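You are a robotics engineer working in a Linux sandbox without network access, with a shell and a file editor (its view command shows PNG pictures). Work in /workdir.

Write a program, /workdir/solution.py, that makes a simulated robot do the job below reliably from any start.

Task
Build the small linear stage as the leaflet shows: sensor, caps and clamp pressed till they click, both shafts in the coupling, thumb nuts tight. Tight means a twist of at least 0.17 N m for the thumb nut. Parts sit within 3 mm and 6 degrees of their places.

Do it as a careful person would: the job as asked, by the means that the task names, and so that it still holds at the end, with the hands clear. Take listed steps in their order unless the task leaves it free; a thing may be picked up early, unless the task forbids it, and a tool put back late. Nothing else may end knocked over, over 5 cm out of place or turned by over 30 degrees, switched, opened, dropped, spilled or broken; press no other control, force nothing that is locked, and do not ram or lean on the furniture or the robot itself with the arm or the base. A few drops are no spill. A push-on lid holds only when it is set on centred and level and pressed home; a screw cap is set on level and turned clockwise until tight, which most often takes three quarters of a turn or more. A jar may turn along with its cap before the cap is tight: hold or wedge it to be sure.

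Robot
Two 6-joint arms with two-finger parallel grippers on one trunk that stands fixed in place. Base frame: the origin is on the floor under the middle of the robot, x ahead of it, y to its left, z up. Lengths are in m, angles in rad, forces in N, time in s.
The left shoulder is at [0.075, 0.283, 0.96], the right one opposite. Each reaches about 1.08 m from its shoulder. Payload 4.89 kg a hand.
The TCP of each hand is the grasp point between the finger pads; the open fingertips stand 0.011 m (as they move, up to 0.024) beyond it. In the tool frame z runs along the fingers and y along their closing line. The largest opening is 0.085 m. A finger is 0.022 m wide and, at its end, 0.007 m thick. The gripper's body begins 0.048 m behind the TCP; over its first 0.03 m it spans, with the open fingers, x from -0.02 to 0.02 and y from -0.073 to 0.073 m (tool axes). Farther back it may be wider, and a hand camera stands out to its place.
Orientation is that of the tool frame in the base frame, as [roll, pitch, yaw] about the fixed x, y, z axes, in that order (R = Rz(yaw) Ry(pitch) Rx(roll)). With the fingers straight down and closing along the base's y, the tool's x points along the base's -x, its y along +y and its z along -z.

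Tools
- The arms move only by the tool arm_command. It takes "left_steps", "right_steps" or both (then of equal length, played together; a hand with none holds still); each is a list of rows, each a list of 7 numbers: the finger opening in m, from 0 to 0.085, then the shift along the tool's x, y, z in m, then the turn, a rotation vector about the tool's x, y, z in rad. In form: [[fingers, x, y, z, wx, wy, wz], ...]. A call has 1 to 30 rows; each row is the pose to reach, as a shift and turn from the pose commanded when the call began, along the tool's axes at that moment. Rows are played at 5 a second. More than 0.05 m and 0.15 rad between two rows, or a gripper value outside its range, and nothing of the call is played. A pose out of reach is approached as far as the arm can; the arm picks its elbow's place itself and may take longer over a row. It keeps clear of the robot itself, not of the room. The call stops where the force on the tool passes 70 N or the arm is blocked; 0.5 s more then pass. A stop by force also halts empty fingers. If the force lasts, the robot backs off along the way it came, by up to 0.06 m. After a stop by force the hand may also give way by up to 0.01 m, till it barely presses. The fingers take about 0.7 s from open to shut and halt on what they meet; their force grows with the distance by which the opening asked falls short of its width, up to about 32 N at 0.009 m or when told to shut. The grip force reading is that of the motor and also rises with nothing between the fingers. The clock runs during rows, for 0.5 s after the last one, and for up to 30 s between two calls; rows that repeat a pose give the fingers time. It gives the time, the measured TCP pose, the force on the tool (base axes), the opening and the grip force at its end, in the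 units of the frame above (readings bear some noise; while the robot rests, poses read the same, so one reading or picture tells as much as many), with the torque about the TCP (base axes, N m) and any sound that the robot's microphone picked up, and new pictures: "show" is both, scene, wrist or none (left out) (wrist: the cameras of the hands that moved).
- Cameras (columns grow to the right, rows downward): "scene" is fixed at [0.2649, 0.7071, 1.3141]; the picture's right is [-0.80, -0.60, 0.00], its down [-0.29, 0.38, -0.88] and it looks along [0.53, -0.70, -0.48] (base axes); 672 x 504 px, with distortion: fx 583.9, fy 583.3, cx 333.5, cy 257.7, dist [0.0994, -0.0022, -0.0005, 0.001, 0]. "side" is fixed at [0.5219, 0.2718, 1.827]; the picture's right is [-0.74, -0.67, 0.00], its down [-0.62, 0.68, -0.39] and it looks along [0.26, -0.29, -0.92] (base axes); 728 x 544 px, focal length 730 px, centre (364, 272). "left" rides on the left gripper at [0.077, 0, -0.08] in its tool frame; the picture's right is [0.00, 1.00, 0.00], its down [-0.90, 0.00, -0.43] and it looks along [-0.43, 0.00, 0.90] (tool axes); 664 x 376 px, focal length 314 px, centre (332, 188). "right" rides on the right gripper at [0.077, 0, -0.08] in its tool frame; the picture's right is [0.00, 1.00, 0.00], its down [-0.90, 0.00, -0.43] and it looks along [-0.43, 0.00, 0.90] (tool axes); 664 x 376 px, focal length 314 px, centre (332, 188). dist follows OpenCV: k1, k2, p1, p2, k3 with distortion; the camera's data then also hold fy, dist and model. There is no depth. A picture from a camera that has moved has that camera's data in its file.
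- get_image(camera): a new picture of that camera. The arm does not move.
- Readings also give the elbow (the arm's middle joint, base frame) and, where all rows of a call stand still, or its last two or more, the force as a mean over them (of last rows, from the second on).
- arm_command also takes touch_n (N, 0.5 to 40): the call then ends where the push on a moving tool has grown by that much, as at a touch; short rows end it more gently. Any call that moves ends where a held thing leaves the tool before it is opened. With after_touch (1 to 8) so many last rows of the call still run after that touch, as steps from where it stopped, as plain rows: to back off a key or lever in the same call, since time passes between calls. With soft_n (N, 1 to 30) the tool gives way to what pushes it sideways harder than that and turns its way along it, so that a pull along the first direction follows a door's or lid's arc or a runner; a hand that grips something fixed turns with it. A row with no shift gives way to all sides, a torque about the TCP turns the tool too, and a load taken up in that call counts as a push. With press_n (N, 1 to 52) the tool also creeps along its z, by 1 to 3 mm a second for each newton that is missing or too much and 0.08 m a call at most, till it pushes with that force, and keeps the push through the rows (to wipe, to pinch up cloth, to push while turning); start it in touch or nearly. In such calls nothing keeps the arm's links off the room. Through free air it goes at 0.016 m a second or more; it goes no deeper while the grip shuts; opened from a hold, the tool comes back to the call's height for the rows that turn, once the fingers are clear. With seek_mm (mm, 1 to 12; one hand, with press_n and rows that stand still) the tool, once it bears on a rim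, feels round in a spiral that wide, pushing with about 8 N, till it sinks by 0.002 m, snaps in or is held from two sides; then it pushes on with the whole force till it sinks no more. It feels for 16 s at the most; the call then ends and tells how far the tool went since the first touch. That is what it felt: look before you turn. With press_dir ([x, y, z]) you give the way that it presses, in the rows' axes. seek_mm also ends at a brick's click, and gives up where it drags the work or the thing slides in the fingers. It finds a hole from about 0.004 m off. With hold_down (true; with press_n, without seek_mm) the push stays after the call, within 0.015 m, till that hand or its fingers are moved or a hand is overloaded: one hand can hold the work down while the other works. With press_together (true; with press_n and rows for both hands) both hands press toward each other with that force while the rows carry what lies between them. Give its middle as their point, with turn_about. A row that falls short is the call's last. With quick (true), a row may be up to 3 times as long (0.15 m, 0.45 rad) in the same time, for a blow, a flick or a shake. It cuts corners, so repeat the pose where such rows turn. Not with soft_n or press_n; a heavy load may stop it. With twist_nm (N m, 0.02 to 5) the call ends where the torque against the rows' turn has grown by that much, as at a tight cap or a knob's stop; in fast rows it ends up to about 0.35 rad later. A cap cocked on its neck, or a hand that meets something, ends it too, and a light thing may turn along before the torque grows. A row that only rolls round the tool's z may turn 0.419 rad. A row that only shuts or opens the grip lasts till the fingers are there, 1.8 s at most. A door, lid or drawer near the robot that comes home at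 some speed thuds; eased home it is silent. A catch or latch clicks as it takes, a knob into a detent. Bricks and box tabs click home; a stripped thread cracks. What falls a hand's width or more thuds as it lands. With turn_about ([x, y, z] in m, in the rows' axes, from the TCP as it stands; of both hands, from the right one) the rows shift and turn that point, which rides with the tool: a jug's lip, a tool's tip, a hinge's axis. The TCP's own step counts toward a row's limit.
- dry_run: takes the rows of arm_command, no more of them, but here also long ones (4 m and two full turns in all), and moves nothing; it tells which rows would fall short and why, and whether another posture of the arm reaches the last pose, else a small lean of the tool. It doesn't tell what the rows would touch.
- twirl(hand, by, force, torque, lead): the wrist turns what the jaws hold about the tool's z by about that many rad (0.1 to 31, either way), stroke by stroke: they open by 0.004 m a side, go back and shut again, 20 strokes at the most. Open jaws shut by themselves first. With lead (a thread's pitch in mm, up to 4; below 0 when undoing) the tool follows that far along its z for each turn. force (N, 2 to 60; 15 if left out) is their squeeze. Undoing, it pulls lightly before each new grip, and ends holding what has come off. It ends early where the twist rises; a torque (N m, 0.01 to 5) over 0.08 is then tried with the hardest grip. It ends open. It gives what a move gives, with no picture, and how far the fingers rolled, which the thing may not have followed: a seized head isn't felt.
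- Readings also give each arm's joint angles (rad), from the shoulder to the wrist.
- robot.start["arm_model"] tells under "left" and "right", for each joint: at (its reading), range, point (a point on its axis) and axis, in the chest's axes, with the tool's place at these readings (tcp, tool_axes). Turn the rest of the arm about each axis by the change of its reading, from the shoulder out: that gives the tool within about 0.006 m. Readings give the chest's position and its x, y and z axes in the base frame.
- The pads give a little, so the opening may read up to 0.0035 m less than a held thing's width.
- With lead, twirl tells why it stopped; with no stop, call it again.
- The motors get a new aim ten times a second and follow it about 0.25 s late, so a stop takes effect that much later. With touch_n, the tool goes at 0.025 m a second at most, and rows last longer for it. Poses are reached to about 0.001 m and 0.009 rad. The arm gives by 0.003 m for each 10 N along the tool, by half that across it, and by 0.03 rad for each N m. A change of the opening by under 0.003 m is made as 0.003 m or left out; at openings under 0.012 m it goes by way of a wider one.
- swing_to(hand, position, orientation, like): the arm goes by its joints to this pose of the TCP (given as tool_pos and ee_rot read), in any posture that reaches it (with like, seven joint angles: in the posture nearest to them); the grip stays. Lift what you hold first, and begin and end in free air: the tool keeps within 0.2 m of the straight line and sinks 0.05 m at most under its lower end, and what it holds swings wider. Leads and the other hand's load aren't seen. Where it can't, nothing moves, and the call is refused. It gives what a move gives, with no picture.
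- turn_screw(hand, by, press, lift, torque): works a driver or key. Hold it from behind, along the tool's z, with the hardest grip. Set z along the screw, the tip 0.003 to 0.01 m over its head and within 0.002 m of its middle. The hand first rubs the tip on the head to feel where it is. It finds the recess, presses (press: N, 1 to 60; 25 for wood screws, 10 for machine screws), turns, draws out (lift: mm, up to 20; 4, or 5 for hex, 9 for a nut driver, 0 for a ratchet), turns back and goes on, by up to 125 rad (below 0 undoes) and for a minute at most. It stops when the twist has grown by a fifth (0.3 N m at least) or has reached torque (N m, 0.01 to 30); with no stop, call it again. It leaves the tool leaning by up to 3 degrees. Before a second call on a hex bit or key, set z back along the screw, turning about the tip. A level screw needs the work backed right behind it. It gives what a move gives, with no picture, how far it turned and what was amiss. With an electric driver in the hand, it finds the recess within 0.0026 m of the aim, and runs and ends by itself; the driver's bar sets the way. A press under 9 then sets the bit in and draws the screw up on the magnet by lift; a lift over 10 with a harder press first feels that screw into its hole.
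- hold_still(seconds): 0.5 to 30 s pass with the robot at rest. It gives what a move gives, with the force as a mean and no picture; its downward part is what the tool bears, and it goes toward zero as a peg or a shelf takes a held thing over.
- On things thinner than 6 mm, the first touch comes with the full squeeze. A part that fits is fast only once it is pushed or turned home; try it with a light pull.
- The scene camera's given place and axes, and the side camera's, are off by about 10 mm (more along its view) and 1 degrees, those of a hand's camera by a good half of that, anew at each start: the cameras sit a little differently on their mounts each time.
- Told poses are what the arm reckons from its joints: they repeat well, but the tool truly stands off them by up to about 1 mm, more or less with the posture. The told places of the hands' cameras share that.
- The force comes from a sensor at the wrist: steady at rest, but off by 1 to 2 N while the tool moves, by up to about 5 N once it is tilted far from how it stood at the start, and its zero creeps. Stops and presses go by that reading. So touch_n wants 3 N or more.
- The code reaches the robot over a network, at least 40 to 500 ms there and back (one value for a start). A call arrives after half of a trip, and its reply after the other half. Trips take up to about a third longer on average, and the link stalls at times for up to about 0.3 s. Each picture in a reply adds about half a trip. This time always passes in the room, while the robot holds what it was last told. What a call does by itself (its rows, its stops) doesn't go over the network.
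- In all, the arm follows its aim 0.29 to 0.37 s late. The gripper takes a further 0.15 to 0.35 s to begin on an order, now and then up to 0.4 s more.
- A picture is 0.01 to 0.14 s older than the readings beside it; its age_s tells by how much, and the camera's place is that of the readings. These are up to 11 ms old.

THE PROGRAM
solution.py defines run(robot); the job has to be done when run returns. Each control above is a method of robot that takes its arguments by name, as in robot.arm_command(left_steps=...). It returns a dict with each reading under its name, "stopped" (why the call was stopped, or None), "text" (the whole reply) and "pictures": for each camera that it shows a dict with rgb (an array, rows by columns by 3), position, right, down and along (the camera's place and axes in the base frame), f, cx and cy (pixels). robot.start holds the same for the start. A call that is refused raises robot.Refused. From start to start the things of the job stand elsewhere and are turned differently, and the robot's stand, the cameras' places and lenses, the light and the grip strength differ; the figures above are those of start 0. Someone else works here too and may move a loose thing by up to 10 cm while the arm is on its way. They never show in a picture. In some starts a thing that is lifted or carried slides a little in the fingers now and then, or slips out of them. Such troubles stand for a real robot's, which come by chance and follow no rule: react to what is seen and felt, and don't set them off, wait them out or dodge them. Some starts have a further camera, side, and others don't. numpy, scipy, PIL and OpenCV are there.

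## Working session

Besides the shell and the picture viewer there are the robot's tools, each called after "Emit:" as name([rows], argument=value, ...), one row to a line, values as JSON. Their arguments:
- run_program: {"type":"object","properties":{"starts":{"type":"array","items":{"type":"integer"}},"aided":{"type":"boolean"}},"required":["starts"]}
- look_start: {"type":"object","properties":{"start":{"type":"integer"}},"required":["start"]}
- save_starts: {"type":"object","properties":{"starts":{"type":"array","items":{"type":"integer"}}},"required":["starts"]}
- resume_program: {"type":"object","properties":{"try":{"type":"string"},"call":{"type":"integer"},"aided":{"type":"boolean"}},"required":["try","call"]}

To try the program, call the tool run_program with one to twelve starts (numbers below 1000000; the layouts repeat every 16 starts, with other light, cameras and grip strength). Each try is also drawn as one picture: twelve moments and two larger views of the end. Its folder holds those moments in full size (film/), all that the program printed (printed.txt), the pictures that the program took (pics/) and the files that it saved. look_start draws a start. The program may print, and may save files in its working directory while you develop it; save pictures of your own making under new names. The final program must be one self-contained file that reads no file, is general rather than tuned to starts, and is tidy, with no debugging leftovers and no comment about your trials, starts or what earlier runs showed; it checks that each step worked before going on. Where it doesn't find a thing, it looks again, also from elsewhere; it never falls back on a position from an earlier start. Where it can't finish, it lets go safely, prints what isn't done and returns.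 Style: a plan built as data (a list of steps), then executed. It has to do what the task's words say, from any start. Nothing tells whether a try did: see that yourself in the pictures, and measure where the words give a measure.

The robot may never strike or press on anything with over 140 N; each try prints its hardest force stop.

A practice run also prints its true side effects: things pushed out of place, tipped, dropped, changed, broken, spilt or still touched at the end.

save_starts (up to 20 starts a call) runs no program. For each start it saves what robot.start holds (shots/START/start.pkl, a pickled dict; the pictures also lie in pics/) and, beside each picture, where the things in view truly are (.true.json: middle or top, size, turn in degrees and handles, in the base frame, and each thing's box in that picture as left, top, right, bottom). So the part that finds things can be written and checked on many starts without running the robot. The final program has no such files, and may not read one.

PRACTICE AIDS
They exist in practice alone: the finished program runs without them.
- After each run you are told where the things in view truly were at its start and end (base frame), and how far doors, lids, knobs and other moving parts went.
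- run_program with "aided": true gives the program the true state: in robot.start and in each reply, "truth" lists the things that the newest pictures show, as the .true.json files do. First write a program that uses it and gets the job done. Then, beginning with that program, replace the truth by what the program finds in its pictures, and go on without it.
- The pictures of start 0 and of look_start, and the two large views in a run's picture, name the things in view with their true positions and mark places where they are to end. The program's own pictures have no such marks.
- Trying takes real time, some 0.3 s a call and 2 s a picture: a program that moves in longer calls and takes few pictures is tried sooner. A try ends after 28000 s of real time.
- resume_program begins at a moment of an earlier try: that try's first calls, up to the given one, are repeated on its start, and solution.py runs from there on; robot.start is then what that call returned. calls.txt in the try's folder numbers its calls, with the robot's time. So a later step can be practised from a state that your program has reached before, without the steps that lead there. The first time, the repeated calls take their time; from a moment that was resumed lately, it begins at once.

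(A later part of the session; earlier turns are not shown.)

```bash
cd /workdir; cat dev/src/50_grasp.py dev/src/60_steps.py
```

```text
# ---------------------------------------------------------------- picking up and laying down

SPARE_OPENING = 12 * MM
IN_FINGERS = np.array([0.0005, 0.0005, 0.0003, 0.004, 0.008, 0.006])
SLID_IN_FINGERS = np.array([0.006, 0.0005, 0.006, 0.01, 0.2, 0.01])


def lean_of(tool):
    return np.arccos(np.clip(-tool[2, 2], -1, 1))


def holds(cell, thing, place, choices, lean_cost, most_lean=62 * DEG):
    """The free ways to hold a thing at a place, cheapest first: (cost, hand, grasp, tool) from such choices."""
    poses, found = place @ np.array(thing.kind.symmetries), []
    for cost, hand, grasp, *_ in choices:
        tools = poses @ grasp.tool
        for tool in tools[(-tools[:, 2, 2] > np.cos(most_lean)) & (abs(tools[:, 2, 1]) < 0.2)]:
            _, spare, roll, _ = hand.arm.posture(tool)
            if spare > 0.024 and abs(roll) < 155 * DEG:
                found.append((cost + lean_cost * lean_of(tool) ** 2 + 0.02 * roll ** 2, hand, grasp, tool))
    for cost, hand, grasp, tool in sorted(found, key=first_of):
        opening = grasp.width + SPARE_OPENING
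        if all(cell.free(hand, shifted(tool, -back * tool[:3, 2]), opening, margin, thing)
               for back, margin in ((0, 1.2 * MM), (0.02, 2 * MM), (0.05, 4 * MM))):
            yield cost, hand, grasp, tool


def clear_spots(cell, thing):
    """A few well separated places on the table with much room round them."""
    low, high = cell.top
    grid = np.stack(np.meshgrid(np.arange(low[0] + 0.07, low[0] + 0.3, 0.02), np.arange(low[1] + 0.1, high[1] - 0.1, 0.02),
                                TABLE_Z + 4 * MM), -1).reshape(-1, 3)
    room = np.min([shape.distance(carry(inverse(place), grid)) for shape, place in cell.bodies(thing)], 0)
    room = np.minimum(room, grid[:, 0] - low[0])
    spots = []
    for index in np.argsort(abs(grid[:, 1]) / 20 - np.minimum(room, 0.1)):
        if room[index] > 0.04 and all(np.linalg.norm(grid[index] - spot) > 0.1 for spot in spots):
            spots.append(grid[index])
    return [spot * (1, 1, 0) for spot in spots[:7]]


def plan_grasp(cell, thing, goal, most_lean):
    """The hand, grasp and tool pose to take a thing with, and the tool pose to lay it down at first, if need be."""
    kind = thing.kind
    choices = [(grasp.cost, hand, grasp) for hand in cell.hands for grasp in kind.grasps]
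    starts = list(holds(cell, thing, thing.place, choices, 1.5))
    ends = list(holds(cell, thing, goal, [choice for choice in choices if choice[2].fits], 15, most_lean))
    if not starts or not ends:
        raise Trouble(f"no hand gets at the {kind.name}" + ("'s place" if starts else ""))
    starts, ends = (list({hold[1:3]: hold for hold in reversed(found)}.values()) for found in (starts, ends))
    plans = [(start[0] + end[0], *start[1:], None) for start in starts for end in ends if start[1:3] == end[1:3]]
    if not plans or min(plans, key=first_of)[0] > 0.8 + min(ends, key=first_of)[0]:
        upright = max((thing.place @ symmetry)[2, 2] for symmetry in kind.symmetries)
        rests = [kind.resting(turn) for turn in ([(0, 0, 0)] if upright > -0.5 else kind.tumbles[:-1])]
        for spot, yaw, rest in product(clear_spots(cell, thing), range(0, 360, 30), rests):
            stop = pose(spot, yaw * DEG * Z) @ rest
            if any(touches((kind.shape, stop), body, 0.02) for body in cell.bodies(thing)):
                continue
            down = next(holds(cell, thing, stop, starts, 1.5), None)
            onward = next(holds(cell, thing, stop, ends, 1.5), None) if upright > -0.5 else (0,)
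            if down and onward:
                start = next(start for start in starts if start[1:3] == down[1:3])
                way = gap(thing.place, stop)[0] + gap(stop, goal)[0] - gap(thing.place, goal)[0]
                plans.append((0.8 + down[0] + onward[0] + way, *start[1:], down[3]))
    if not plans:
        raise Trouble(f"there is no way to bring the {kind.name} to its place")
    return min(plans, key=first_of)[1:]


def take_hold(cell, thing, hand, grasp, tool):
    """Shuts the fingers on a thing, after a last look at it from just above."""
    shape, held = thing.kind.shape, inverse(tool) @ thing.place
    hand.grip = min(grasp.width + SPARE_OPENING, OPEN)
    cell.travel(hand, shifted(tool, -0.05 * tool[:3, 2]))
    views, others = [hand.look()], cell.bodies(thing)
    place = fit(*thing.body, views, others)
    if judge(shape, place, views, others) < 0.25 or gap(place, thing.place)[0] > 5 * MM:
        raise Trouble(f"the {thing.kind.name} is no longer where it was")
    thing.place = shifted(thing.place, (place[:3, 3] - thing.place[:3, 3]) * (1, 1, 0))
    tool = thing.place @ inverse(held)
    hand.move(shifted(tool, -0.045 * tool[:3, 2]))
    if hand.push(tool[:3, 3] - hand.aim[:3, 3], 6, step=4 * MM):
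        hand.move(shifted(tool, -0.05 * tool[:3, 2]))
        raise Trouble(f"the fingers met something on their way to the {thing.kind.name}")
    hand.set_grip(0)
    if abs(hand.opening - grasp.width) > 3.5 * MM:
        hand.release()
        raise Trouble(f"the fingers did not close on the {thing.kind.name} as they should")
    hand.load = thing
    hand.taken = hand.held = shifted(inverse(grasp.tool), (inverse(hand.tool) @ tool)[:3, 3] * (1, 0, 1))


def withdraw(hand, shift):
    """Draws the load away gently, and lets go of one that holds fast."""
    start = hand.aim
    if all(hand.push(start[:3, 3] + shift - hand.aim[:3, 3], 7, step=4 * MM) for _ in range(2)):
        name = hand.load.kind.name
        hand.push(start[:3, 3] - hand.aim[:3, 3], 10)
        hand.release()
        raise Trouble(f"the {name} is stuck")


def measure_load(cell, hand, view):
    """Measures how the load sits in the fingers: as it was taken, unless the view shows that it has slid."""
    shape, others, axes = hand.load.kind.shape, cell.bodies(hand.load), hand.tool[:3, :3]
    place = fit(shape, hand.tool @ hand.taken, [view], others, IN_FINGERS, axes)
    unmoved = np.less(gap(place, hand.tool @ hand.taken), (1.7 * MM, 2.5 * DEG)).all()
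    found = [(judge(shape, place, [view], others) + (0.15 if unmoved else -0.15), place)]
    for x, z, turn in ((0, 0, 0), *product((0, -5, 5), (0, 5), (0, -12, 12))):
        start = hand.tool @ nudged(hand.held, np.array([x * MM, 0, z * MM, 0, turn * DEG, 0]))
        place = fit(shape, start, [view], others, SLID_IN_FINGERS, axes, reach=10)
        found.append((judge(shape, place, [view], others), place))
        if max(found, key=first_of)[0] > 0.6:
            break
    hand.load.place = max(found, key=first_of)[1]
    hand.held = inverse(hand.tool) @ hand.load.place


def lower(hand, place, force):
    """Pushes the load down toward a place with this force. Returns how high over it the load stays."""
    hand.push((place[2, 3] - hand.load.place[2, 3] - force * GIVE - 2 * MM) * Z, force)
    return hand.load.place[2, 3] - place[2, 3]


def set_down(hand, place):
    """Lets the load down onto a place, past what rubs on the way. Returns whether it got there."""
    return any(lower(hand, place, force) < 2.8 * MM for force in (4, 8, 12, 16))


def lay_down(cell, hand, place):
    """Sets the load down at a place on the table and lets go."""
    thing = hand.load
    cell.travel(hand, shifted(place, 0.03 * Z) @ inverse(hand.held))
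    measure_load(cell, hand, hand.look())
    hand.move(shifted(place, 0.01 * Z) @ inverse(hand.held))
    set_down(hand, place)
    hand.release()
    thing.place = place


def lay_aside(cell, hand):
    """Lays the load down, much as it is held, at the nearest clear spot."""
    thing, stops = hand.load, []
    kind = thing.kind
    for spot, yaw, turn in product(clear_spots(cell, thing), range(0, 360, 30), [(0, 0, 0), *kind.tumbles]):
        rest = pose(spot, yaw * DEG * Z) @ kind.resting(turn)
        tool = min((rest @ symmetry @ inverse(hand.held) for symmetry in kind.symmetries), key=lean_of)
        stops.append((np.dot(gap(tool, hand.aim), (1, 0.2)) + lean_of(tool) + 2 * any(turn), tool))
    for _, tool in sorted(stops, key=first_of):
        if cell.free(hand, tool, hand.opening + SPARE_OPENING, 0, thing) and not any(
                touches((kind.shape, tool @ hand.held), body, 0.015) for body in cell.bodies(thing)):
            return lay_down(cell, hand, tool @ hand.held)
    raise Trouble(f"there is no room to lay down the {kind.name}")


def fetch(cell, thing, seat, most_lean):
    """Gets a thing into a hand that can bring it to its seat on the bed, laying it down between where need be."""
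    for _ in range(5):
        cell.find(thing)
        hand, grasp, tool, stop = plan_grasp(cell, thing, cell.bed.place @ seat, most_lean)
        take_hold(cell, thing, hand, grasp, tool)
        withdraw(hand, 0.025 * Z)
        if stop is None:
            return hand
        lay_down(cell, hand, stop @ inverse(grasp.tool))
    raise Trouble(f"the {thing.kind.name} could not be taken the right way")


# ---------------------------------------------------------------- fitting the parts

TRIES = 4
BED_SEEN_AGAIN = np.array([0.005, 0.005, 0.0005, 0.002, 0.002, 0.03])
ALONG_BED = np.array([0.003, 0.0005, 0.0002, 0.01, 0.02, 0.02])
FEELING = [(0, 0), (0, 0), (1, 0), (-1, 0), (0, 1), (0, -1), (1, 1), (-1, -1), (1, -1), (-1, 1)]


@dataclass(frozen=True)
class Step:
    """What is done with which part, its seat on the bed, and how far above and before the seat it starts (mm)."""
    action: object
    part: str
    place: tuple
    above: float = 0
    before: float = 0
    most_lean: float = 32 * DEG

    @property
    def seat(self):
        return pose(np.array(self.place) * MM)


def measure_bed(cell, view):
    """Measures the bed's pose anew. Returns whether the view shows it near where it was."""
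    shape, others = cell.bed.kind.shape, cell.bodies(cell.bed)
    for reach in (6, 14):
        place = fit(shape, cell.bed.place, [view], others, BED_SEEN_AGAIN, reach=reach)
        if judge(shape, place, [view], others) > 0.35:
            cell.bed.place = place
            return True
    return False


def measure_seat(cell, thing, view):
    """Measures where along the bed a fitted part sits. Returns whether the view shows it sitting properly."""
    if not measure_bed(cell, view):
        cell.find(cell.bed)
        return False
    shape, bed = thing.kind.shape, cell.bed.place
    others = [(cell.stage(thing), bed), *cell.bodies(cell.bed)]
    places = [fit(shape, bed @ shifted(thing.seat, x * MM * X), [view], others, ALONG_BED, bed[:3, :3]) for x in (0, -4, 4)]
    score, place = max(((judge(shape, place, [view], others), place) for place in places), key=first_of)
    seat = shifted(thing.seat, (carry(inverse(bed), place[:3, 3]) - thing.seat[:3, 3]) * X)
    if score < 0.45 or np.greater(gap(place, bed @ seat), (2.2 * MM, 5 * DEG)).any():
        return False
    cell.join(thing, seat)
    return True


def seen_in_place(cell, thing):
    """Whether a look from one side or another shows a fitted part sitting properly."""
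    views = (cell.look_at(thing.kind.shape, cell.bed.place @ thing.seat, turn * DEG) for turn in (0, 60, -60))
    return any(measure_seat(cell, thing, view) for view in views)


def let_go(cell, hand, step):
    """Leaves the load in its seat."""
    cell.join(hand.load, step.seat)
    hand.release()


def let_go_and_check(cell, hand, step):
    """Leaves the load in its seat and makes sure by a look that it stays there."""
    thing = hand.load
    let_go(cell, hand, step)
    if not (measure_seat(cell, thing, hand.look()) or seen_in_place(cell, thing)):
        cell.separate(thing)
        raise Trouble(f"the {step.part} does not sit in its place")


def seat_for(cell, hand, step):
    """The step's seat, turned the way that suits the hand's hold on the part."""
    def awkward(seat):
        tool = cell.bed.place @ seat @ inverse(hand.held)
        return 10 * lean_of(tool) + abs(hand.arm.posture(tool)[2])

    seats = sorted((step.seat @ symmetry for symmetry in hand.load.kind.symmetries), key=awkward)
    for seat in seats:
        tool = cell.bed.place @ seat @ inverse(hand.held)
        if lean_of(tool) < step.most_lean + 2 * DEG and cell.free(hand, tool, hand.opening + SPARE_OPENING, 0, hand.load):
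            return seat
    raise Trouble(f"the hand cannot bring the {step.part} to its place as it holds it")


def line_up(cell, hand, step, offset):
    """Brings the load to this offset from its seat, measuring load and bed in the same pictures."""
    def goal():
        return cell.bed.place @ shifted(seat_for(cell, hand, step), offset) @ inverse(hand.held)

    if gap(goal(), hand.aim)[0] > 5 * MM:
        cell.travel(hand, cell.raised(hand, goal()))
    for _ in range(5):
        view = hand.look()
        measure_load(cell, hand, view)
        if not measure_bed(cell, view):
            raise Trouble("the bed is no longer where it was")
        tool = goal()
        if not cell.passable(hand, [tool]):
            raise Trouble("the way down to the bed is not free")
        off = gap(tool, hand.tool)[0]
        hand.move(tool)
        if off < 2.5 * MM and gap(tool, hand.tool)[0] < MM:
            return
    raise Trouble(f"the {step.part} does not stay in line")


def approaches(cell, step):
    """Fetches the step's part and lines it up; after each miss, draws it back and lines it up a little differently.

    Yields the hand and the place that the part is to be pushed to.
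    """
    hand = fetch(cell, cell.things[step.part], step.seat, step.most_lean)
    for first, second in FEELING:
        aside = MM * (first * (Z if step.before else X) + second * Y)
        line_up(cell, hand, step, aside + np.array([-step.before, 0, step.above]) * MM)
        start = hand.aim
        yield hand, cell.bed.place @ shifted(step.seat, aside)
        withdraw(hand, start[:3, 3] - hand.aim[:3, 3])
    raise Trouble(f"the {step.part} does not go into its place")


def set_on(cell, step):
    """Lets a part down onto its seat."""
    for hand, place in approaches(cell, step):
        if set_down(hand, place):
            return let_go_and_check(cell, hand, step)


def click_in(cell, step):
    """Presses a part down till it clicks; where no click is heard, a light pull tells whether it is fast."""
    for hand, place in approaches(cell, step):
        hand.heard = ""
        if set_down(hand, place):
            for force in (26, 38):
                lower(hand, place, force)
                if "snap" in hand.heard or "click" in hand.heard:
                    return let_go(cell, hand, step)
            if hand.push(5 * MM * Z, 4, step=0.5 * MM):
                return let_go(cell, hand, step)


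def slide(hand, place, way, forces):
    """Pushes the load along a way till it is abreast of a place. Returns whether it got there."""
    return not all(hand.push(way * (way @ (place[:3, 3] - hand.load.place[:3, 3])), force, step=MM) for force in forces)


def slide_on(cell, step):
    """Lets a part down to the height of the screw and slides it along the bed onto the shaft."""
    for hand, place in approaches(cell, step):
        along = cell.bed.place[:3, 0]
        slide(hand, place, Z, (6, 12, 18))
        if hand.load.place[2, 3] < place[2, 3] + 1.5 * MM:
            start = hand.aim
            slide(hand, place, along, (3, 4, 5, 5))
            if along @ (place[:3, 3] - hand.load.place[:3, 3]) < 2 * MM:
                return let_go_and_check(cell, hand, step)
            hand.move(start, step=2 * MM)


def true_up(cell, step):
    """Slides a fitted part along the bed to its place, if it has wandered off."""
    thing = cell.things[step.part]
    for _ in range(TRIES):
        cell.join(thing, step.seat)
        if not seen_in_place(cell, thing):
            break
        off = step.seat[0, 3] - thing.seat[0, 3]
        if abs(off) < 1.3 * MM:
            return
        cell.separate(thing)
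        choices = [(grasp.cost, hand, grasp) for hand in cell.hands for grasp in thing.kind.grasps if grasp.fits]
        _, hand, grasp, tool = next(holds(cell, thing, thing.place, choices, 15), [None] * 4)
        if hand:
            take_hold(cell, thing, hand, grasp, tool)
            hand.push(off * cell.bed.place[:3, 0], 5, step=0.5 * MM)
            let_go(cell, hand, step)
    raise Trouble(f"the {step.part} does not sit in its place")


def screw_on(cell, step):
    """Sets a thumb nut on its stud and turns it till it is tight."""
    for hand, place in approaches(cell, step):
        lower(hand, place, 4)
        thing, hand.load = hand.load, None
        for _ in range(4):
            hand.twirl(by=31, torque=0.25, lead=1.0)
            if hand.stopped:
                break
        cell.join(thing, step.seat)
        return hand.release()


def clear_hands(cell):
    """Lays down whatever is held, on a clear spot of the table."""
    for hand in cell.hands:
        if hand.load:
            lay_aside(cell, hand)


def see_through(cell, step):
    """Tries a step till it is done. Returns None then, else the last trouble."""
    last = None
    for _ in range(TRIES):
        try:
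            if last or cell.bed.place is None:
                cell.find(cell.bed)
            clear_hands(cell)
            return step.action(cell, step)
        except Trouble as trouble:
            last = trouble
    return last


PLAN = [
    Step(click_in, "sensor", (*SOCKET, 35.2), above=13),
    Step(set_on, "carriage", (54, 0, 20.7), above=12),
    Step(set_on, "screw", (54, 0, 46), above=28),
    Step(click_in, "first cap", (BLOCKS_X[0], 0, 58.5), above=13),
    Step(click_in, "second cap", (BLOCKS_X[1], 0, 58.5), above=13),
    Step(slide_on, "coupling", (-64, 0, 46), before=20),
    Step(slide_on, "motor", (-116, 0, 46), above=56, before=19),
    Step(true_up, "coupling", (-64, 0, 46)),
    Step(click_in, "clamp", (POSTS_X, 0, 75.3), above=13),
    Step(true_up, "carriage", (54, 0, 20.7)),
    Step(set_on, "plate", (54, 0, 62.7), above=21),
    Step(screw_on, "first nut", (36, -20, 77), above=11, most_lean=2 * DEG),
    Step(true_up, "plate", (54, 0, 62.7)),
    Step(screw_on, "second nut", (72, 20, 77), above=11, most_lean=2 * DEG),
    Step(true_up, "plate", (54, 0, 62.7)),
]


def run(robot):
    cell = Cell(robot, [step.part for step in PLAN])
    cell.survey()
    for step in PLAN:
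        trouble = see_through(cell, step)
        if trouble:
            print(f"Not done: {step.part}: {trouble}")
            break
    clear_hands(cell)
    for hand in cell.hands:
        cell.travel(hand, hand.home)
```

```bash
cd /workdir; cat dev/src/20_view.py dev/src/25_fit.py
```

```text
# ---------------------------------------------------------------- pictures

NEUTRAL = GREY, BLACK, STEEL
LIKENESS = np.eye(UNSEEN + 1, dtype=np.float32)
LIKENESS[[GREY, BLACK, RED, ORANGE, GOLD], [BLACK, GREY, BLACK, WOOD, WOOD]] = 0.3, 0.3, 0.6, 0.3, 0.4
LIKENESS[[WOOD, WOOD, STEEL, STEEL, STEEL], [GOLD, BLACK, GREY, BLACK, TABLE]] = 0.5, 0.6, 1, 1, 0.5


def classify(image):
    """Each pixel's colour class."""
    hue, saturation, value = cv2.split(cv2.cvtColor(cv2.GaussianBlur(image, (0, 0), 0.8), cv2.COLOR_RGB2HSV))
    hue = (hue + 60) % 360 - 60
    vivid = (saturation > 0.36) & (saturation * value > 15)
    green = (saturation > 0.13) & (abs(hue - 145) < 45) & (value > 45)
    return np.select([vivid & (hue < 13), vivid & (hue < 27), vivid & (hue + 40 * saturation < 60),
                      vivid & (hue < 75), vivid & (hue > 190), green, value < 58],
                     [RED, ORANGE, WOOD, GOLD, BLUE, TABLE, BLACK], GREY)


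class View:
    """A hand camera's picture, balanced on the table's colour, with the tool's pose when it was taken."""

    def __init__(self, hand, picture, tool, opening):
        self.hand, self.tool, self.opening = hand, tool, opening
        self.focal = picture["f"]
        self.centre = np.array([picture["cx"], picture["cy"]]) - 0.5
        self.size = np.array(picture["rgb"].shape[1::-1])
        image = picture["rgb"].astype(np.float32)
        self.image = image * np.float32(COLOURS[TABLE] / self.table_colour(image))
        self.classes = classify(self.image)

    def table_colour(self, image):
        """The commonest greenish colour, which the hand remembers for pictures that show little of the table."""
        patches = cv2.resize(image, None, fx=1 / 8, fy=1 / 8, interpolation=cv2.INTER_AREA).reshape(-1, 3) + 0.1
        tints = patches[:, ::2] / patches[:, 1:2]
        if self.hand.table_colour is None:
            table = (tints.mean(1) < 0.9) & (tints.max(1) < 0.98) & (patches[:, 1] > 45)
        else:
            table = np.abs(tints - self.hand.table_colour[::2] / self.hand.table_colour[1]).max(1) < 0.05
        if table.mean() > 0.03:
            self.hand.table_colour = np.median(patches[table], 0)
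        return COLOURS[TABLE] if self.hand.table_colour is None else self.hand.table_colour

    @property
    def camera(self):
        return self.tool @ self.hand.mount

    def pixels(self, points):
        """Where points of the camera's frame lie in the picture."""
        return points[..., :2] / np.maximum(points[..., 2:], 1e-3) * self.focal + self.centre

    def inside(self, pixels, margin=0):
        return np.all((pixels >= margin) & (pixels <= self.size - 1 - margin), axis=-1)

    def render(self, bodies, pixels):
        """The depth and colour that these (shape, pose) pairs would show at the pixels."""
        rays = np.c_[(pixels - self.centre) / self.focal, np.ones(len(pixels))]
        depth, colour = np.full(len(rays), np.inf), np.full(len(rays), TABLE)
        for shape, place in bodies:
            camera = inverse(place) @ self.camera
            reach, tint, _ = shape.cast(camera[:3, 3], rays @ camera[:3, :3].T)
            colour = np.where(reach < depth, tint, colour)
            depth = np.minimum(reach, depth)
        return depth, colour

    @property
    def fingers(self):
        return gripper(self.opening), self.tool

    @cached_property
    def open_classes(self):
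        """The colour classes, with the fingers and the picture's rim marked as unseen."""
        grid = np.stack(np.meshgrid(*[np.arange(2, size, 4) for size in self.size]), -1)
        hidden = np.isfinite(self.render([self.fingers], grid.reshape(-1, 2))[0]).reshape(grid.shape[:2])
        hidden = cv2.resize(cv2.dilate(np.uint8(hidden), None), self.size, interpolation=cv2.INTER_NEAREST)
        return np.pad(np.where(hidden, UNSEEN, self.classes)[1:-1, 1:-1], 1, constant_values=UNSEEN).astype(np.uint8)

    def classes_at(self, places, offsets=np.zeros((1, 3))):
        """The colour class seen at each of the places plus each of the offsets, both in the base's axes."""
        lens = np.array([[self.focal, 0, self.centre[0] + 0.5], [0, self.focal, self.centre[1] + 0.5], [0, 0, 1]])
        matrix = lens @ self.camera[:3, :3].T
        x, y, z = np.float32(matrix @ (places - self.camera[:3, 3]).T)[:, :, None] + np.float32(matrix @ offsets.T)[:, None]
        column, row = (np.clip(value / np.maximum(z, 1e-3), 0, size - 1).astype(np.int32)
                       for value, size in zip((x, y), self.size))
        return self.open_classes[row, column]


def sample(image, pixels):
    """The image's values at a table of pixel places."""
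    return cv2.remap(image, pixels.astype(np.float32), None, cv2.INTER_LINEAR, borderMode=cv2.BORDER_REPLICATE)


def find_edges(view, pixels, normals, left, right, reach):
    """How far along each normal the step from one colour to the other lies, and how plain it is (0 to 1)."""
    steps = np.arange(-reach - 1.5, reach + 1.6, 0.5)
    lines = pixels[:, None] + steps[:, None] * normals[:, None]
    along = (normals[:, ::-1] * [1, -1])[:, None]
    profile = sum(sample(view.image, lines + k * along) for k in (-1, 0, 1)) / 3
    slope = (profile[:, 4:] - profile[:, :-4] + 2 * (profile[:, 3:-1] - profile[:, 1:-3])) / 4
    tinted = ~(np.isin(left, NEUTRAL) & np.isin(right, NEUTRAL))
    shiny = np.maximum(left, right) == STEEL
    slope = np.where((shiny & tinted)[:, None, None], 2.5 * (slope - slope.mean(2, keepdims=True)), slope)
    wanted = COLOURS[right] - COLOURS[left]
    wanted = unit(wanted - 0.9 * tinted[:, None] * wanted.mean(1, keepdims=True))
    strength = np.linalg.norm(slope, axis=2)
    either_way = (left == right) | shiny & ~tinted
    agreement = np.maximum(np.einsum("nsc,nc->ns", slope, wanted), 0.3 * strength * either_way[:, None])
    places = steps[3:-3]
    peak = (strength[:, 1:-1] >= strength[:, :-2]) & (strength[:, 1:-1] > strength[:, 2:])
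    merit = peak * np.maximum(agreement[:, 1:-1], 0)
    best = (merit * np.exp(-0.7 * (places / reach) ** 2)).argmax(1)
    rows = np.arange(len(best))
    before, top, after = (strength[rows, best + k] for k in range(3))
    offsets = places[best] + 0.25 * np.clip((after - before) / np.maximum(2 * top - before - after, 1e-6), -1, 1)
    return offsets, np.clip((merit[rows, best] - 1.5) / 6, 0, 1)


# ---------------------------------------------------------------- fitting shapes to pictures

ON_TABLE = np.array([0.02, 0.02, 0.0004, 0.002, 0.002, 0.5])


class Outline:
    """The edges of a shape that a view shows, given the other bodies that may hide them."""

    def __init__(self, view, shape, place, others):
        self.view = view
        self.points, self.runs, self.left, self.right = shape.outline((inverse(place) @ view.camera)[:3, 3], view.focal, 3)
        points, pixels, normals = self.project(place)
        shown = view.inside(pixels, 4) & (points[:, 2] > 0.03)
        for colours, side in ((self.left, -2), (self.right, 2)):
            depth, behind = view.render(others, pixels + side * normals)
            shown &= depth > points[:, 2] - 3 * MM
            np.copyto(colours, behind, where=colours == TABLE)
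        self.share = shown.mean() if len(shown) else 0.0
        self.points, self.runs, self.left, self.right = (a[shown] for a in (self.points, self.runs, self.left, self.right))

    def project(self, place):
        seen = inverse(self.view.camera) @ place
        points = carry(seen, self.points)
        pixels = self.view.pixels(points)
        along = unit(self.view.pixels(carry(seen, self.points + 0.1 * MM * self.runs)) - pixels)
        return points, pixels, along[:, ::-1] * [-1, 1]

    def measure(self, place, reach):
        """How the points' pixels change with the shape's pose and with the camera's, their errors and weights."""
        points, pixels, normals = self.project(place)
        errors, weights = find_edges(self.view, pixels, normals, self.left, self.right, reach)
        slope = np.c_[normals, -np.sum(normals * points[:, :2], 1) / points[:, 2]] * self.view.focal / points[:, 2:]
        based = slope @ self.view.camera[:3, :3].T
        by_place = np.c_[based, np.cross(self.points @ place[:3, :3].T, based)]
        return by_place, -np.c_[slope, np.cross(points, slope)], errors, weights


def robust_step(slopes, errors, weights, stiffness, strain, reach):
    """The change that best explains the errors, heedless of outliers, against a spring that is already strained."""
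    change = np.zeros(len(strain))
    for scale in np.array([1, 0.6, 0.4, 0.3]) * reach:
        weighted = slopes.T * (weights / (1 + ((errors - slopes @ change) / scale) ** 2))
        change = np.linalg.solve(weighted @ slopes + stiffness, weighted @ errors - stiffness @ strain)
    return change


def outlines(views, shape, place, others):
    found = (Outline(view, shape, place, [view.fingers, *others]) for view in views)
    return [outline for outline in found if len(outline.points) > 5]


def fit(shape, place, views, others, spread=ON_TABLE, axes=np.eye(3), reach=6):
    """The pose near this one that fits the views best. spread is its doubt along and about the axes."""
    axes = np.kron(np.eye(2), axes)
    stiffness, strain = axes / spread ** 2 @ axes.T, np.zeros(6)
    for reaches in ((reach, reach, (reach + 2) // 2), (3, 2, 2)):
        edges = outlines(views, shape, place, others)
        for span in reaches if edges else ():
            slopes, _, errors, weights = map(np.concatenate, zip(*[edge.measure(place, span) for edge in edges]))
            change = robust_step(slopes, errors, weights, stiffness, strain, span)
            place, strain = nudged(place, change), strain + change
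    return place


def judge(shape, place, views, others):
    """How well the views bear out the shape's colours and edges at this pose, from 0 to 1."""
    scores, shares = [], []
    for edge in outlines(views, shape, place, others):
        view, pixels = edge.view, edge.project(place)[1]
        *_, errors, weights = edge.measure(place, 3)
        expected = np.where(edge.left != edge.right, 1, 0.2)
        sharp = np.average(np.minimum(2 * weights, 1) * np.exp(-errors ** 2 / 2), weights=expected)
        step = int(np.sqrt(np.prod(np.ptp(pixels, axis=0)) / 1500)) + 1
        spans = [np.arange(int(low), int(high) + 1, step) for low, high in zip(pixels.min(0), pixels.max(0))]
        grid = np.stack(np.meshgrid(*spans), -1).reshape(-1, 2)
        depth, colour = view.render([(shape, place)], grid)
        shown = depth < view.render([view.fingers, *others], grid)[0]
        alike = LIKENESS[colour, view.classes[grid[:, 1], grid[:, 0]]][shown].sum() / max(shown.sum(), 1)
        scores.append(sharp * alike)
        shares.append(edge.share)
    return np.dot(scores, shares) / max(sum(shares), 0.25)


def probes(shape, rest):
    """Points in and round a resting shape, about its origin, with the colours that they show from above."""
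    random = np.random.default_rng(0)
    corners = shape.corners @ rest[:3, :3].T
    margin = 3 * MM + 0.3 * min(np.ptp(corners[:, 2]), 0.04)
    places = random.uniform(corners.min(0) - 2 * margin, corners.max(0) + 2 * margin, (6000, 3))
    places[:, 2] = corners[:, 2].min() + min(np.ptp(corners[:, 2]) / 2, 0.012)
    (top, colour, _), (bottom, _, _) = (shape.cast(eye @ rest[:3, :3], (places - eye) @ rest[:3, :3]) for eye in (9 * Z, -9 * Z))
    inner = np.flatnonzero(np.isfinite(top + bottom))
    outer = np.flatnonzero(np.isinf(top) & (abs(shape.distance(places @ rest[:3, :3]) / margin - 1) < 0.3))[:48]
    rim = inner[np.linalg.norm(places[outer, None] - places[inner[:400]], axis=2).argmin(1)]
    top, bottom = (eye + reach[inner] * (places[inner, 2] - eye) for eye, reach in ((9, top), (-9, bottom)))
    places[inner, 2] = top + (bottom - top) * random.random(len(inner)) ** 2
    order = np.c_[inner[-len(outer):], rim, outer].ravel()
    return places[order], colour[order]


def candidates(kind, rest, views, region, others, count):
    """The resting poses within a region (low and high corner) whose colours match the views best."""
    points, colours = probes(kind.shape, rest)
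    step = np.clip((kind.shape.high - kind.shape.low).min() / 10, 2.5 * MM, 12 * MM)
    places = np.stack(np.meshgrid(*map(np.arange, *region, (step, step)), rest[2, 3]), -1).reshape(-1, 3)
    middle = points[colours != TABLE].mean(0, keepdims=True) * Z
    seen = np.array([view.classes_at(places, middle)[:, 0] for view in views])
    distances = np.linalg.norm(points[:, :2], axis=1) + (colours == TABLE)
    central = colours[distances < max(np.sort(distances)[6], 9 * MM)]
    likely = np.isin(seen, central).any(0) & ~(seen == TABLE).any(0)
    places, seen = places[likely], seen[:, likely]
    for view, classes in zip(views, seen):
        ahead = carry(inverse(view.camera), places + middle)
        classes[view.render(others, view.pixels(ahead))[0] < ahead[:, 2]] = UNSEEN
    worth = np.where(colours[:, None] == TABLE, 0.4 * ~np.isin(np.arange(UNSEEN + 1), colours), 0) + LIKENESS[colours]
    worth[:, UNSEEN] = 0

    def scores(chosen, turned):
        total, weight = np.zeros(len(chosen)), np.full(len(chosen), 0.1 * len(turned))
        for view, classes in zip(views, seen):
            shown = classes[chosen] != UNSEEN
            found = view.classes_at(places[chosen[shown]], turned)
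            total[shown] += worth[np.arange(len(turned)), found].sum(1)
            weight[shown] += (found != UNSEEN).sum(1)
        return total / weight

    repeats = sum(np.allclose(rest[2, :3] @ symmetry[:3, :3], rest[2, :3]) for symmetry in kind.symmetries)
    found = []
    for yaw in np.arange(0, 2 * np.pi / repeats, min(2 * step / kind.shape.radius, 15 * DEG)):
        turned, chosen = carry(pose(turn=yaw * Z), points), np.arange(len(places))
        for used, kept in ((12, 500), (48, 60), (len(points), 30)):
            score = scores(chosen, turned[:used])
            best = np.argsort(-score)[:kept]
            chosen, score = chosen[best], score[best]
        found += [(value, index, yaw) for value, index in zip(score, chosen) if value > 0.45]
    distinct = []
    for _, index, yaw in sorted(found, reverse=True):
        place = pose(places[index] * (1, 1, 0), yaw * Z) @ rest
        near = [other for other in distinct if gap(place, other)[0] < 0.01 + 0.2 * kind.shape.radius]
        if len(near) < 4 and all(kind.gap(place, other)[1] > 25 * DEG for other in near):
            distinct.append(place)
        if len(distinct) == count:
            break
    return distinct


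def detect(kind, rests, views, region, others):
    """The (score, pose) pairs at which the views may show a thing of this kind, best first."""
    found = []
    for rest in rests:
        for place in candidates(kind, rest, views, region, others, 12):
            if kind.shape.radius > 0.1:
                place = fit(kind.shape, place, views, others, reach=14)
            place = fit(kind.shape, place, views, others)
            if not any(touches((kind.shape, place), other, -2.5 * MM) for other in others):
                found.append((judge(kind.shape, place, views, others), place))
    found.sort(key=first_of, reverse=True)
    return [best_way_round(kind, found[0][1], views, others)] + found[1:] if found else []


def best_way_round(kind, place, views, others):
    """The (score, pose) that fits best among this pose and its quarter turns about the vertical."""
    ways = []
    for way in (nudged(place, np.r_[0, 0, 0, quarter * QUARTER * Z]) for quarter in range(4)):
        if all(kind.gap(way, other)[1] > 20 * DEG for other in ways):
            ways.append(way)
    fitted = [fit(kind.shape, way, views, others) for way in ways]
    return max(((judge(kind.shape, way, views, others), way) for way in fitted), key=first_of)


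def table_top(views):
    """The low and the high corner of the table as the views show it."""
    grid = np.stack(np.meshgrid(np.arange(0.3, 1.5, 0.01), np.arange(-1.1, 1.1, 0.01), TABLE_Z), -1)[:, :, 0]
    green = np.any([view.classes_at(grid.reshape(-1, 3)) == TABLE for view in views], 0).reshape(grid.shape[:2])
    _, patches, sizes, _ = cv2.connectedComponentsWithStats(cv2.morphologyEx(np.uint8(green), cv2.MORPH_OPEN, None))
    top = grid[patches == 1 + sizes[1:, cv2.CC_STAT_AREA].argmax()]
    return top[:, :2].min(0), top[:, :2].max(0)


# ---------------------------------------------------------------- the hand cameras' true places

def find_pads(hand, views):
    """Shifts the camera's mount to where the open pads' edges show in all of the views."""
    greys = [cv2.GaussianBlur(np.log(view.image.mean(2) + 20), (0, 0), 1.5) for view in views]
    slopes = [np.dstack(np.gradient(grey)[::-1]) for grey in greys]
    points, _, normals = Outline(views[0], PADS, views[0].tool, []).project(views[0].tool)
    points, normals = points[::3], np.float32(normals[::3])
    shifts = np.array(list(product(range(-15, 16), range(-15, 16), range(-28, 29, 2)))) * MM
    pixels = views[0].pixels(points - shifts[:, None])
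    score = sum(np.minimum(abs(np.einsum("spc,pc->sp", sample(slope, pixels), normals)), 0.08).sum(1) for slope in slopes)
    hand.mount = hand.mount @ pose(shifts[score.argmax()])


def calibrate(hand, views, things):
    """Fits the camera's mount, and the things' poses with it, to the open pads and the things in the views."""
    spread = np.r_[[0.02] * 3, [0.01] * 3, np.tile(ON_TABLE, len(things))]
    strain = np.zeros(len(spread))
    for reaches in ((5, 4, 3), (3, 2, 2)):
        edges = [(None, Outline(view, PADS, view.tool, [])) for view in views]
        for index, thing in enumerate(things):
            others = [other.body for other in things if other is not thing]
            edges += [(index, edge) for edge in outlines(views, *thing.body, others)]
        for reach in reaches:
            rows = []
            for index, edge in edges:
                place = edge.view.tool if index is None else things[index].place
                by_place, by_mount, errors, weights = edge.measure(place, reach)
                slopes = np.zeros((len(errors), len(things) + 1, 6))
                slopes[:, 0] = by_mount
                if index is not None:
                    slopes[:, index + 1] = by_place
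                rows.append((slopes.reshape(len(errors), -1), errors, weights / (len(views) if index is None else 1)))
            change = robust_step(*map(np.concatenate, zip(*rows)), np.diag(spread ** -2), strain, reach)
            strain += change
            hand.mount = hand.mount @ pose(change[:3], change[3:6])
            for thing, part in zip(things, change[6:].reshape(-1, 6)):
                thing.place = nudged(thing.place, part)
```

```bash
cd /workdir; cat dev/trace.py; echo ------; cat dev/kin.py; echo ------; cat /tmp/t3.py; echo -----; cat dev/mk.sh; echo ----; cat dev/lg.sh; echo ---; cat dev/ed.py; echo ---; cat dev/res.py
```

```text
# ======================= DEV TRACE
import builtins as _b, pickle as _pk, re as _re, time as _t, traceback as _tb, sys as _sys
_log=open('log.txt','w'); _shots=open('shots.pk','wb')
def log(*a): _b.print(*a,file=_log,flush=True)
def print(*a): log('PRINT',*a); _b.print(*a)
np.set_printoptions(suppress=True,linewidth=220,precision=1)
_TK={'stage bed':'bed','small carriage':'carriage','lead screw':'screw','stepper motor':'motor','shaft coupling':'coupling','stage plate':'plate','limit sensor':'sensor','bearing cap':'cap','motor clamp':'clamp','thumb nut':'nut','parts rest':'rest','leaflet':'leaflet'}
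def _tp(t):
    n=t['name']; T=pose(t['centre'],t['yaw']*DEG*Z)
    return T@pose({'stage bed':(0,0,-.038),'small carriage':(0,0,-.0265),'lead screw':(.003,0,0),'stepper motor':(-.008,0,0),'parts rest':(0,0,-.008),'leaflet':(0,0,-.133)}.get(n,(0,0,0)))
def _p(T): return 'None' if T is None else f'{T[:3,3]*1000}{turn_of(T)/DEG}'
class _W:
    cell=None; truth=None; n=0; pic=0
    def __init__(s,r): s.r=r; s.start=r.start; s.Refused=r.Refused
    def __getattr__(s,n):
        def f(**k):
            o=getattr(s.r,n)(**k); _W.n+=1; _W.o=o
            if o.get('truth'): _W.truth=o['truth']
            opt={a:b for a,b in k.items() if 'steps' not in a}
            if n!='get_image' and (opt or o['stopped'] or o.get('heard')):
                h=k.get('hand') or ('left' if 'left_steps' in k else 'right')
                ex={a:o[a] for a in o if not _re.match(r'(left|right|chest|time_s|truth|text|stopped|pictures)',a)}
                st=o['stopped'] and _re.sub(r'\((left|right) hand\): the force on the tool changed.*','touch',o['stopped'])
                if st or ex or opt.get('touch_n') not in (6,7): log('      #',_W.n,h[0],opt,'F',o[h+'_wrist_force'],'M',o[h+'_moment'],'w',o[h+'_grip_width'],st,ex or '')
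            return o
        return f
def _tr(thing):
    c=[t for t in _W.truth or [] if _TK[t['name']]==thing.kind.name]
    if not c or thing.place is None: return ''
    t=min(c,key=lambda t:gap(_tp(t),thing.place)[0]); b=[_tp(t) for t in _W.truth if t['name']=='stage bed']
    return f" | true err {(thing.place[:3,3]-_tp(t)[:3,3])*1000} tilt {t['tilt']}"+(f" on bed {carry(inverse(b[0]),_tp(t)[:3,3])*1000}" if b and thing.kind.name!='bed' else '')
def _wrap(owner,name,after=None,before=None):
    g=globals(); f=getattr(owner,name) if owner else g.get(name)
    if f is None: return
    def w(*a,**k):
        if before: before(*a,**k)
        r=f(*a,**k)
        if after: after(r,*a,**k)
        return r
    setattr(owner,name,w) if owner else g.__setitem__(name,w)
def _look(v,h):
    p=dict(_W.o['pictures'][h.name]); p['rgb']=cv2.imencode('.png',p['rgb'])[1]; c=_W.cell
    _pk.dump(dict(hand=h.name,pic=p,tool=v.tool,opening=v.opening,truth=_W.o.get('truth'),mount=h.mount,colour=h.table_colour,call=_W.n,tag=_sys._getframe(2).f_code.co_name,
        things=c and {n:(h.tool@h.held if t is h.load else t.place,t.seat) for n,t in c.things.items()},load=c and [n for n,t in c.things.items() if t is h.load],top=c and c.top,hands=c and [{k:getattr(x,k) for k in ('mount','offset','table_colour','grip','taken','held','aim','tool','opening')} for x in c.hands]),_shots); _shots.flush(); v.n=_W.pic; _W.pic+=1
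_J=[0]
def _rel(T): return _p(inverse(_W.cell.bed.place)@T)
_wrap(Hand,'look',_look)
_wrap(None,'judge',lambda r,*a:_J.__setitem__(0,round(float(r),2)))
_wrap(Cell,'survey',lambda r,c:log('survey',*[_p(inverse(h.told_mount)@h.mount) for h in c.hands],'missing',[n for n,t in c.things.items() if t.place is None],'bed',_p(c.bed.place)),lambda c:setattr(_W,'cell',c))
_wrap(Cell,'spot',lambda r,c,t,v,within=2:len(v)<7 and log('   spot',t.kind.name,r,_p(t.place),'pics',[x.n for x in v],_tr(t)))
_wrap(Cell,'inspect',lambda r,c,t,*a:log('   inspect',t.kind.name,r,_p(t.place),'pic',_W.pic-1,_tr(t)))
_wrap(None,'plan_grasp',lambda r,*a:log('   grasp',r[0].name,'w',r[1].width,'cost',r[1].cost,'lean',round(lean_of(r[2])/DEG),'roll',round(r[0].arm.posture(r[2])[2]/DEG),'stop',r[3] is not None and (r[3][:3,3]*1000,round(lean_of(r[3])/DEG))))
_H=[0]
_wrap(None,'measure_load',lambda r,c,h,v:log('   load pic',v.n,'score',_J[0],'d',(h.held[:3,3]-h.taken[:3,3])*1000,turn_of(h.held@inverse(h.taken))/DEG,'w',h.opening,_tr(h.load)))
_wrap(None,'measure_bed',lambda r,c,v:log('   bed',r,_J[0],'d',_p(inverse(_H[0])@c.bed.place),_tr(c.bed)),lambda c,v:_H.__setitem__(0,c.bed.place))
_wrap(Hand,'push',lambda r,h,*a,**k:h.load and (r or a[1]!=7) and log('      at',_rel(h.load.place)))
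def _onbed():
    b=[_tp(t) for t in _W.truth or [] if t['name']=='stage bed']
    if not b: return ''
    o=[(_TK[t['name']],carry(inverse(b[0]),_tp(t)[:3,3])*1000) for t in _W.truth]
    return ' '.join(f'{n}{p}' for n,p in o if n in('carriage','screw','coupling','motor','plate','nut') and abs(p[1])<40 and abs(p[0])<171)
_wrap(None,'measure_seat',lambda r,c,t,v:log('   SEATED',t.kind.name,r,_J[0],t.seat[:3,3]*1000,'pic',v.n,'|',_onbed()))
_wrap(Hand,'twirl',lambda r,h,**k:log('      twirled to',_rel(h.tool),'roll',round(h.arm.posture(h.tool)[2]/DEG)))
_wrap(None,'see_through',None,lambda c,s,*a:log('STEP',s.action.__name__,s.part,'call',_W.n,'t',_W.o.get('time_s'),'cpu',round(_t.process_time())))
_wrap(Trouble,'__init__',lambda r,s,m:log('TROUBLE',m[:150],'score',_J[0],'pic',_W.pic-1,'call',_W.n))
_run=run
def run(robot):
    try: _run(_W(robot))
    except Exception: log(_tb.format_exc()); _b.print('EXC',_tb.format_exc().splitlines()[-1])
    log('END cpu',round(_t.process_time()),'calls',_W.n,'pics',_W.pic)
------
# kinematic dry run of the whole plan with perfect sight: kin.py FIRST LAST [jitter_m]
import sys,json,glob,collections; A=sys.argv[1:]; sys.argv=['x']
exec(open('dev/data.py').read())
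def layout(st):
    d=pickle.load(open(glob.glob(f'runs/00[45]_start{16+st%16}/shots.pkl')[0],'rb')); out=[]
    for f in glob.glob(f'shots/{st%16}/pics/*.true.json'):
        j=json.load(open(f)); 
        for t in (j if isinstance(j,list) else j['things']):
            if t['name'] in TK and not any(o['name']==t['name'] and np.linalg.norm(np.subtract(o['centre'],t['centre']))<.01 for o in out): out.append(t)
    for s in d['shots']:
        for t in s['truth']:
            n=sum(o['name']==t['name'] for o in out)
            if t['name'] in TK and n<(2 if TK[t['name']] in('cap','nut') else 1) and not any(o['name']==t['name'] and np.linalg.norm(np.subtract(o['centre'],t['centre']))<.01 for o in out): out.append(t)
    return out
class Fake:
    Refused=KeyError
    def __init__(s,st): s.start=pickle.load(open(f'shots/{st%16}/start.pkl','rb')); s.arm_command=s.twirl=None
class V: pass
def look(h): v=V(); v.hand=h; return v
STAT=collections.Counter()
def play(h,poses,**o):
    for p in poses:
        if h.arm.posture(p)[1]<0.004: STAT['beyond reach']+=1
    STAT['rows']+=len(poses); h.aim=h.tool=poses[-1]
    if o and h.load: h.aim=h.tool=poses[-1]
    h.opening=h.grip or h.expect
    if h.load: h.load.place=h.tool@h.held
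    h.heard='snap'; return False
Hand.look=look; Hand.play=play
def twirl(h,**k): h.stopped='the twist at the wrist rose to the torque asked for'; h.grip=h.opening=.032; h.aim=h.tool=shifted(h.tool,-.0055*Z); return 35
Hand.twirl=twirl
fit=lambda s,p,*a,**k:p; judge=lambda *a:.9; best_way_round=lambda k,p,*a:(.9,p); Cell.review=lambda *a:None
measure_load=lambda *a:None
def lower(h,place,f):
    up=.006*(h.load.kind.name=='nut' and place[2,3]>.8)
    h.play([shifted(h.aim,(place[2,3]+up-h.load.place[2,3])*Z)]); return up
_th=take_hold
def take_hold(c,t,h,g,tool):
    h.expect=g.width; LOG.append(f"{t.kind.name[:4]}{h.name[0].upper()}{round(lean_of(tool)/DEG)}{'' if g.fits else '*'}"); _th(c,t,h,g,tool)
def make(st,jit):
    c=Cell(Fake(st),[s.part for s in PLAN]); L=layout(st); rng=np.random.default_rng(st)
    for n,t in c.things.items():
        o=next(o for o in L if TK[o['name']]==t.kind.name); L.remove(o); p=true_pose(o)
        t.place=shifted(p,(t.kind.resting(floor=t.kind.floor)[2,3]-p[2,3])*Z)
    x0=min(0.6,min(t.place[0,3] for t in c.things.values())-.04); y0=c.bed.place[1,3]
    c.top=np.array([x0,y0-.6]),np.array([x0+.6,y0+.6])
    if jit and st>=16:
        for n,t in c.things.items():
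            if n in('leaflet','rest') or rng.random()<(.6 if n in('bed','plate','coupling') else .2): continue
            for _ in range(30):
                a=rng.uniform(0,7); p=nudged(t.place,np.r_[rng.uniform(.3,1)*jit*np.array([np.cos(a),np.sin(a),0]),0,0,rng.uniform(-.3,.3) if n=='bed' else rng.uniform(-3,3)])
                p[2,3]=t.kind.resting()[2,3]; P=carry(p,t.kind.shape.corners)
                if P[:,0].min()>x0 and p[0,3]<1.1 and not any(touches((t.kind.shape,p),b,.012) for b in c.bodies(t)): t.place=p; break
    return c
if A:
  for st in range(int(A[0]),int(A[1])):
    c=make(st,float(A[2]) if len(A)>2 else 0); LOG=[]; t0=time.process_time(); STAT.clear()
    try:
        for h in c.hands: c.look_round(h)
    except Trouble as e: LOG.append(f'!!survey {e}')
    for s in PLAN:
        try: s.action(c,s)
        except Trouble as e:
            t=c.things[s.part]
            LOG.append(f'\n   !!{s.action.__name__} {s.part} {None if t.place is None else (t.place[:3,3]*1000).round()}: {e}\n   ')
            for h in c.hands: h.load=None; h.aim=h.tool=h.home; h.grip=h.opening=OPEN
            c.join(t,s.seat)
    bad=any('!!' in l for l in LOG) or STAT['beyond reach']
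    if bad or len(A)<4: print(st,(c.bed.place[:2,3]*1000).round(),round(turn_of(c.bed.place)[2]/DEG),' '.join(l for l in LOG if len(A)<4 or '!!' in l),dict(STAT),round(time.process_time()-t0),'s',flush=True)
------
def run(robot):
    c=Cell(robot,[])
    for h in c.hands:
        for y,lean,z in((0,0,.1),(-.4,0,.1),(0,.5,.05)):
            lo,hi=.7,1.4
            for _ in range(10):
                m=(lo+hi)/2; g=downward((m,h.arm.base[1]+np.sign(h.arm.base[1])*y,.74+z),0,-lean*Y); s=inverse(h.aim)@g
                r=robot.dry_run(**{h.name+'_steps':[[.085,*map(float,s[:3,3]),*map(float,turn_of(s))]]})
                ok='short' not in r['text'] or 'no row' in r['text'].lower()
                if ok: lo=m; okt=r['text']
                else: hi=m; bad=r['text']
            _b.print(h.name,y,lean,round(lo,4),round(h.arm.posture(g)[1],4))
    _b.print(okt[:300]); _b.print(bad[:500]); _b.print(h.arm.__dict__)
-----
cd /workdir; cat dev/src/*.py dev/trace.py $1 > solution.py; python3 -c "compile(open('solution.py').read(),'s','exec')"
----
# lg.sh RUN FROM TO : compact log between two patterns
sed -n "/$2/,/${3:-ZZZZ}/p" /workdir/runs/$1/log.txt | sed -E "s/ M \[[^]]*\]//; s/\{'touch_n': ([0-9]+)\}/t\1/; s/stopped in row/row/; s/  +/ /g; s/\[ /[/g; s/ \]/]/g; s/true err/err/" | cut -c1-${W:-150}
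---
def sub(f,*pairs):
    s=open('/workdir/dev/src/'+f).read()
    for a,b in pairs:
        assert a in s,a
        s=s.replace(a,b)
    open('/workdir/dev/src/'+f,'w').write(s)
---
# usage: res.py RUN PIC FIRST_STEP [extra.py]  -> builds a solution.py that goes on from that picture; prints the call to resume at
import sys,base64,os; A=sys.argv[1:]; sys.argv=['x']
exec(open('dev/pk.py').read())
s=shots(A[0])[int(A[1])]; print('call',s['call'],s['tag'],s['load'])
st={k:s[k] for k in('things','load','top','hands','hand')}
open('/tmp/res_extra.py','w').write(f'''
import base64 as _64
def _restore(c):
    s=_pk.loads(_64.b64decode({base64.b64encode(pickle.dumps(st))!r})); _W.cell=c; c.top=s['top']
    for n,(p,seat) in s['things'].items():
        c.things[n].place=p
        if seat is not None: c.join(c.things[n],seat)
    for h,d in zip(c.hands,s['hands']):
        h.__dict__.update(d)
        if s['load'] and h.name==s['hand']: h.load=c.things[s['load'][0]]
Cell.survey=_restore
_parts=[s.part for s in PLAN]; _init=Cell.__init__
Cell.__init__=lambda c,r,p:_init(c,r,_parts)
_PLAN=PLAN; PLAN=PLAN[{A[2]}]
_fetch=fetch
def fetch(c,t,*a): return next((h for h in c.hands if h.load is t),None) or _fetch(c,t,*a)
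_ch=clear_hands; _first=[1]
def clear_hands(c):
    if _first: return _first.pop()
    _ch(c)
'''+(open(A[3]).read() if len(A)>3 else ''))
os.system('sh dev/mk.sh /tmp/res_extra.py')
```

```bash
cd /workdir; sed -i 's/c=Cell(robot,\[\])/c=Cell(_W(robot),[])/' /tmp/t3.py; sh dev/mk.sh /tmp/t3.py; cat dev/top.py
```

```text
import sys; B=sys.argv[1:]; sys.argv=['x']
exec(open('dev/kin.py').read())
ims=[]
for st in map(int,B[1:]):
    c=make(st,float(B[0])); im=np.full((420,640,3),255,np.uint8)
    px=lambda P:np.int32(np.c_[320-(P[:,1]-c.bed.place[1,3])*560,400-(P[:,0]-.55)*560])
    for n,t in sorted(c.things.items(),key=lambda a:a[0] not in('leaflet','rest')):
        for p in sorted(t.kind.shape.prisms,key=lambda p:p.corners[:,2].max()):
            H=cv2.convexHull(px(carry(t.place,p.corners))); cv2.fillConvexPoly(im,H,tuple(COLOURS[p.colour][::-1]*1.4)); cv2.polylines(im,[H],True,(0,0,0))
    for h in c.hands:
        a=np.linspace(-1.2,1.2,50); cv2.polylines(im,[px(h.arm.base+.92*np.c_[np.cos(a),np.sin(a),0*a])],False,(0,0,255))
    cv2.putText(im,f'{st} z{c.hands[0].arm.base[2]:.2f}',(5,25),0,.8,(0,0,0),2); ims.append(im)
mont(ims,'dev/m1.png',3 if len(ims)>4 else 2,560,368)
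```

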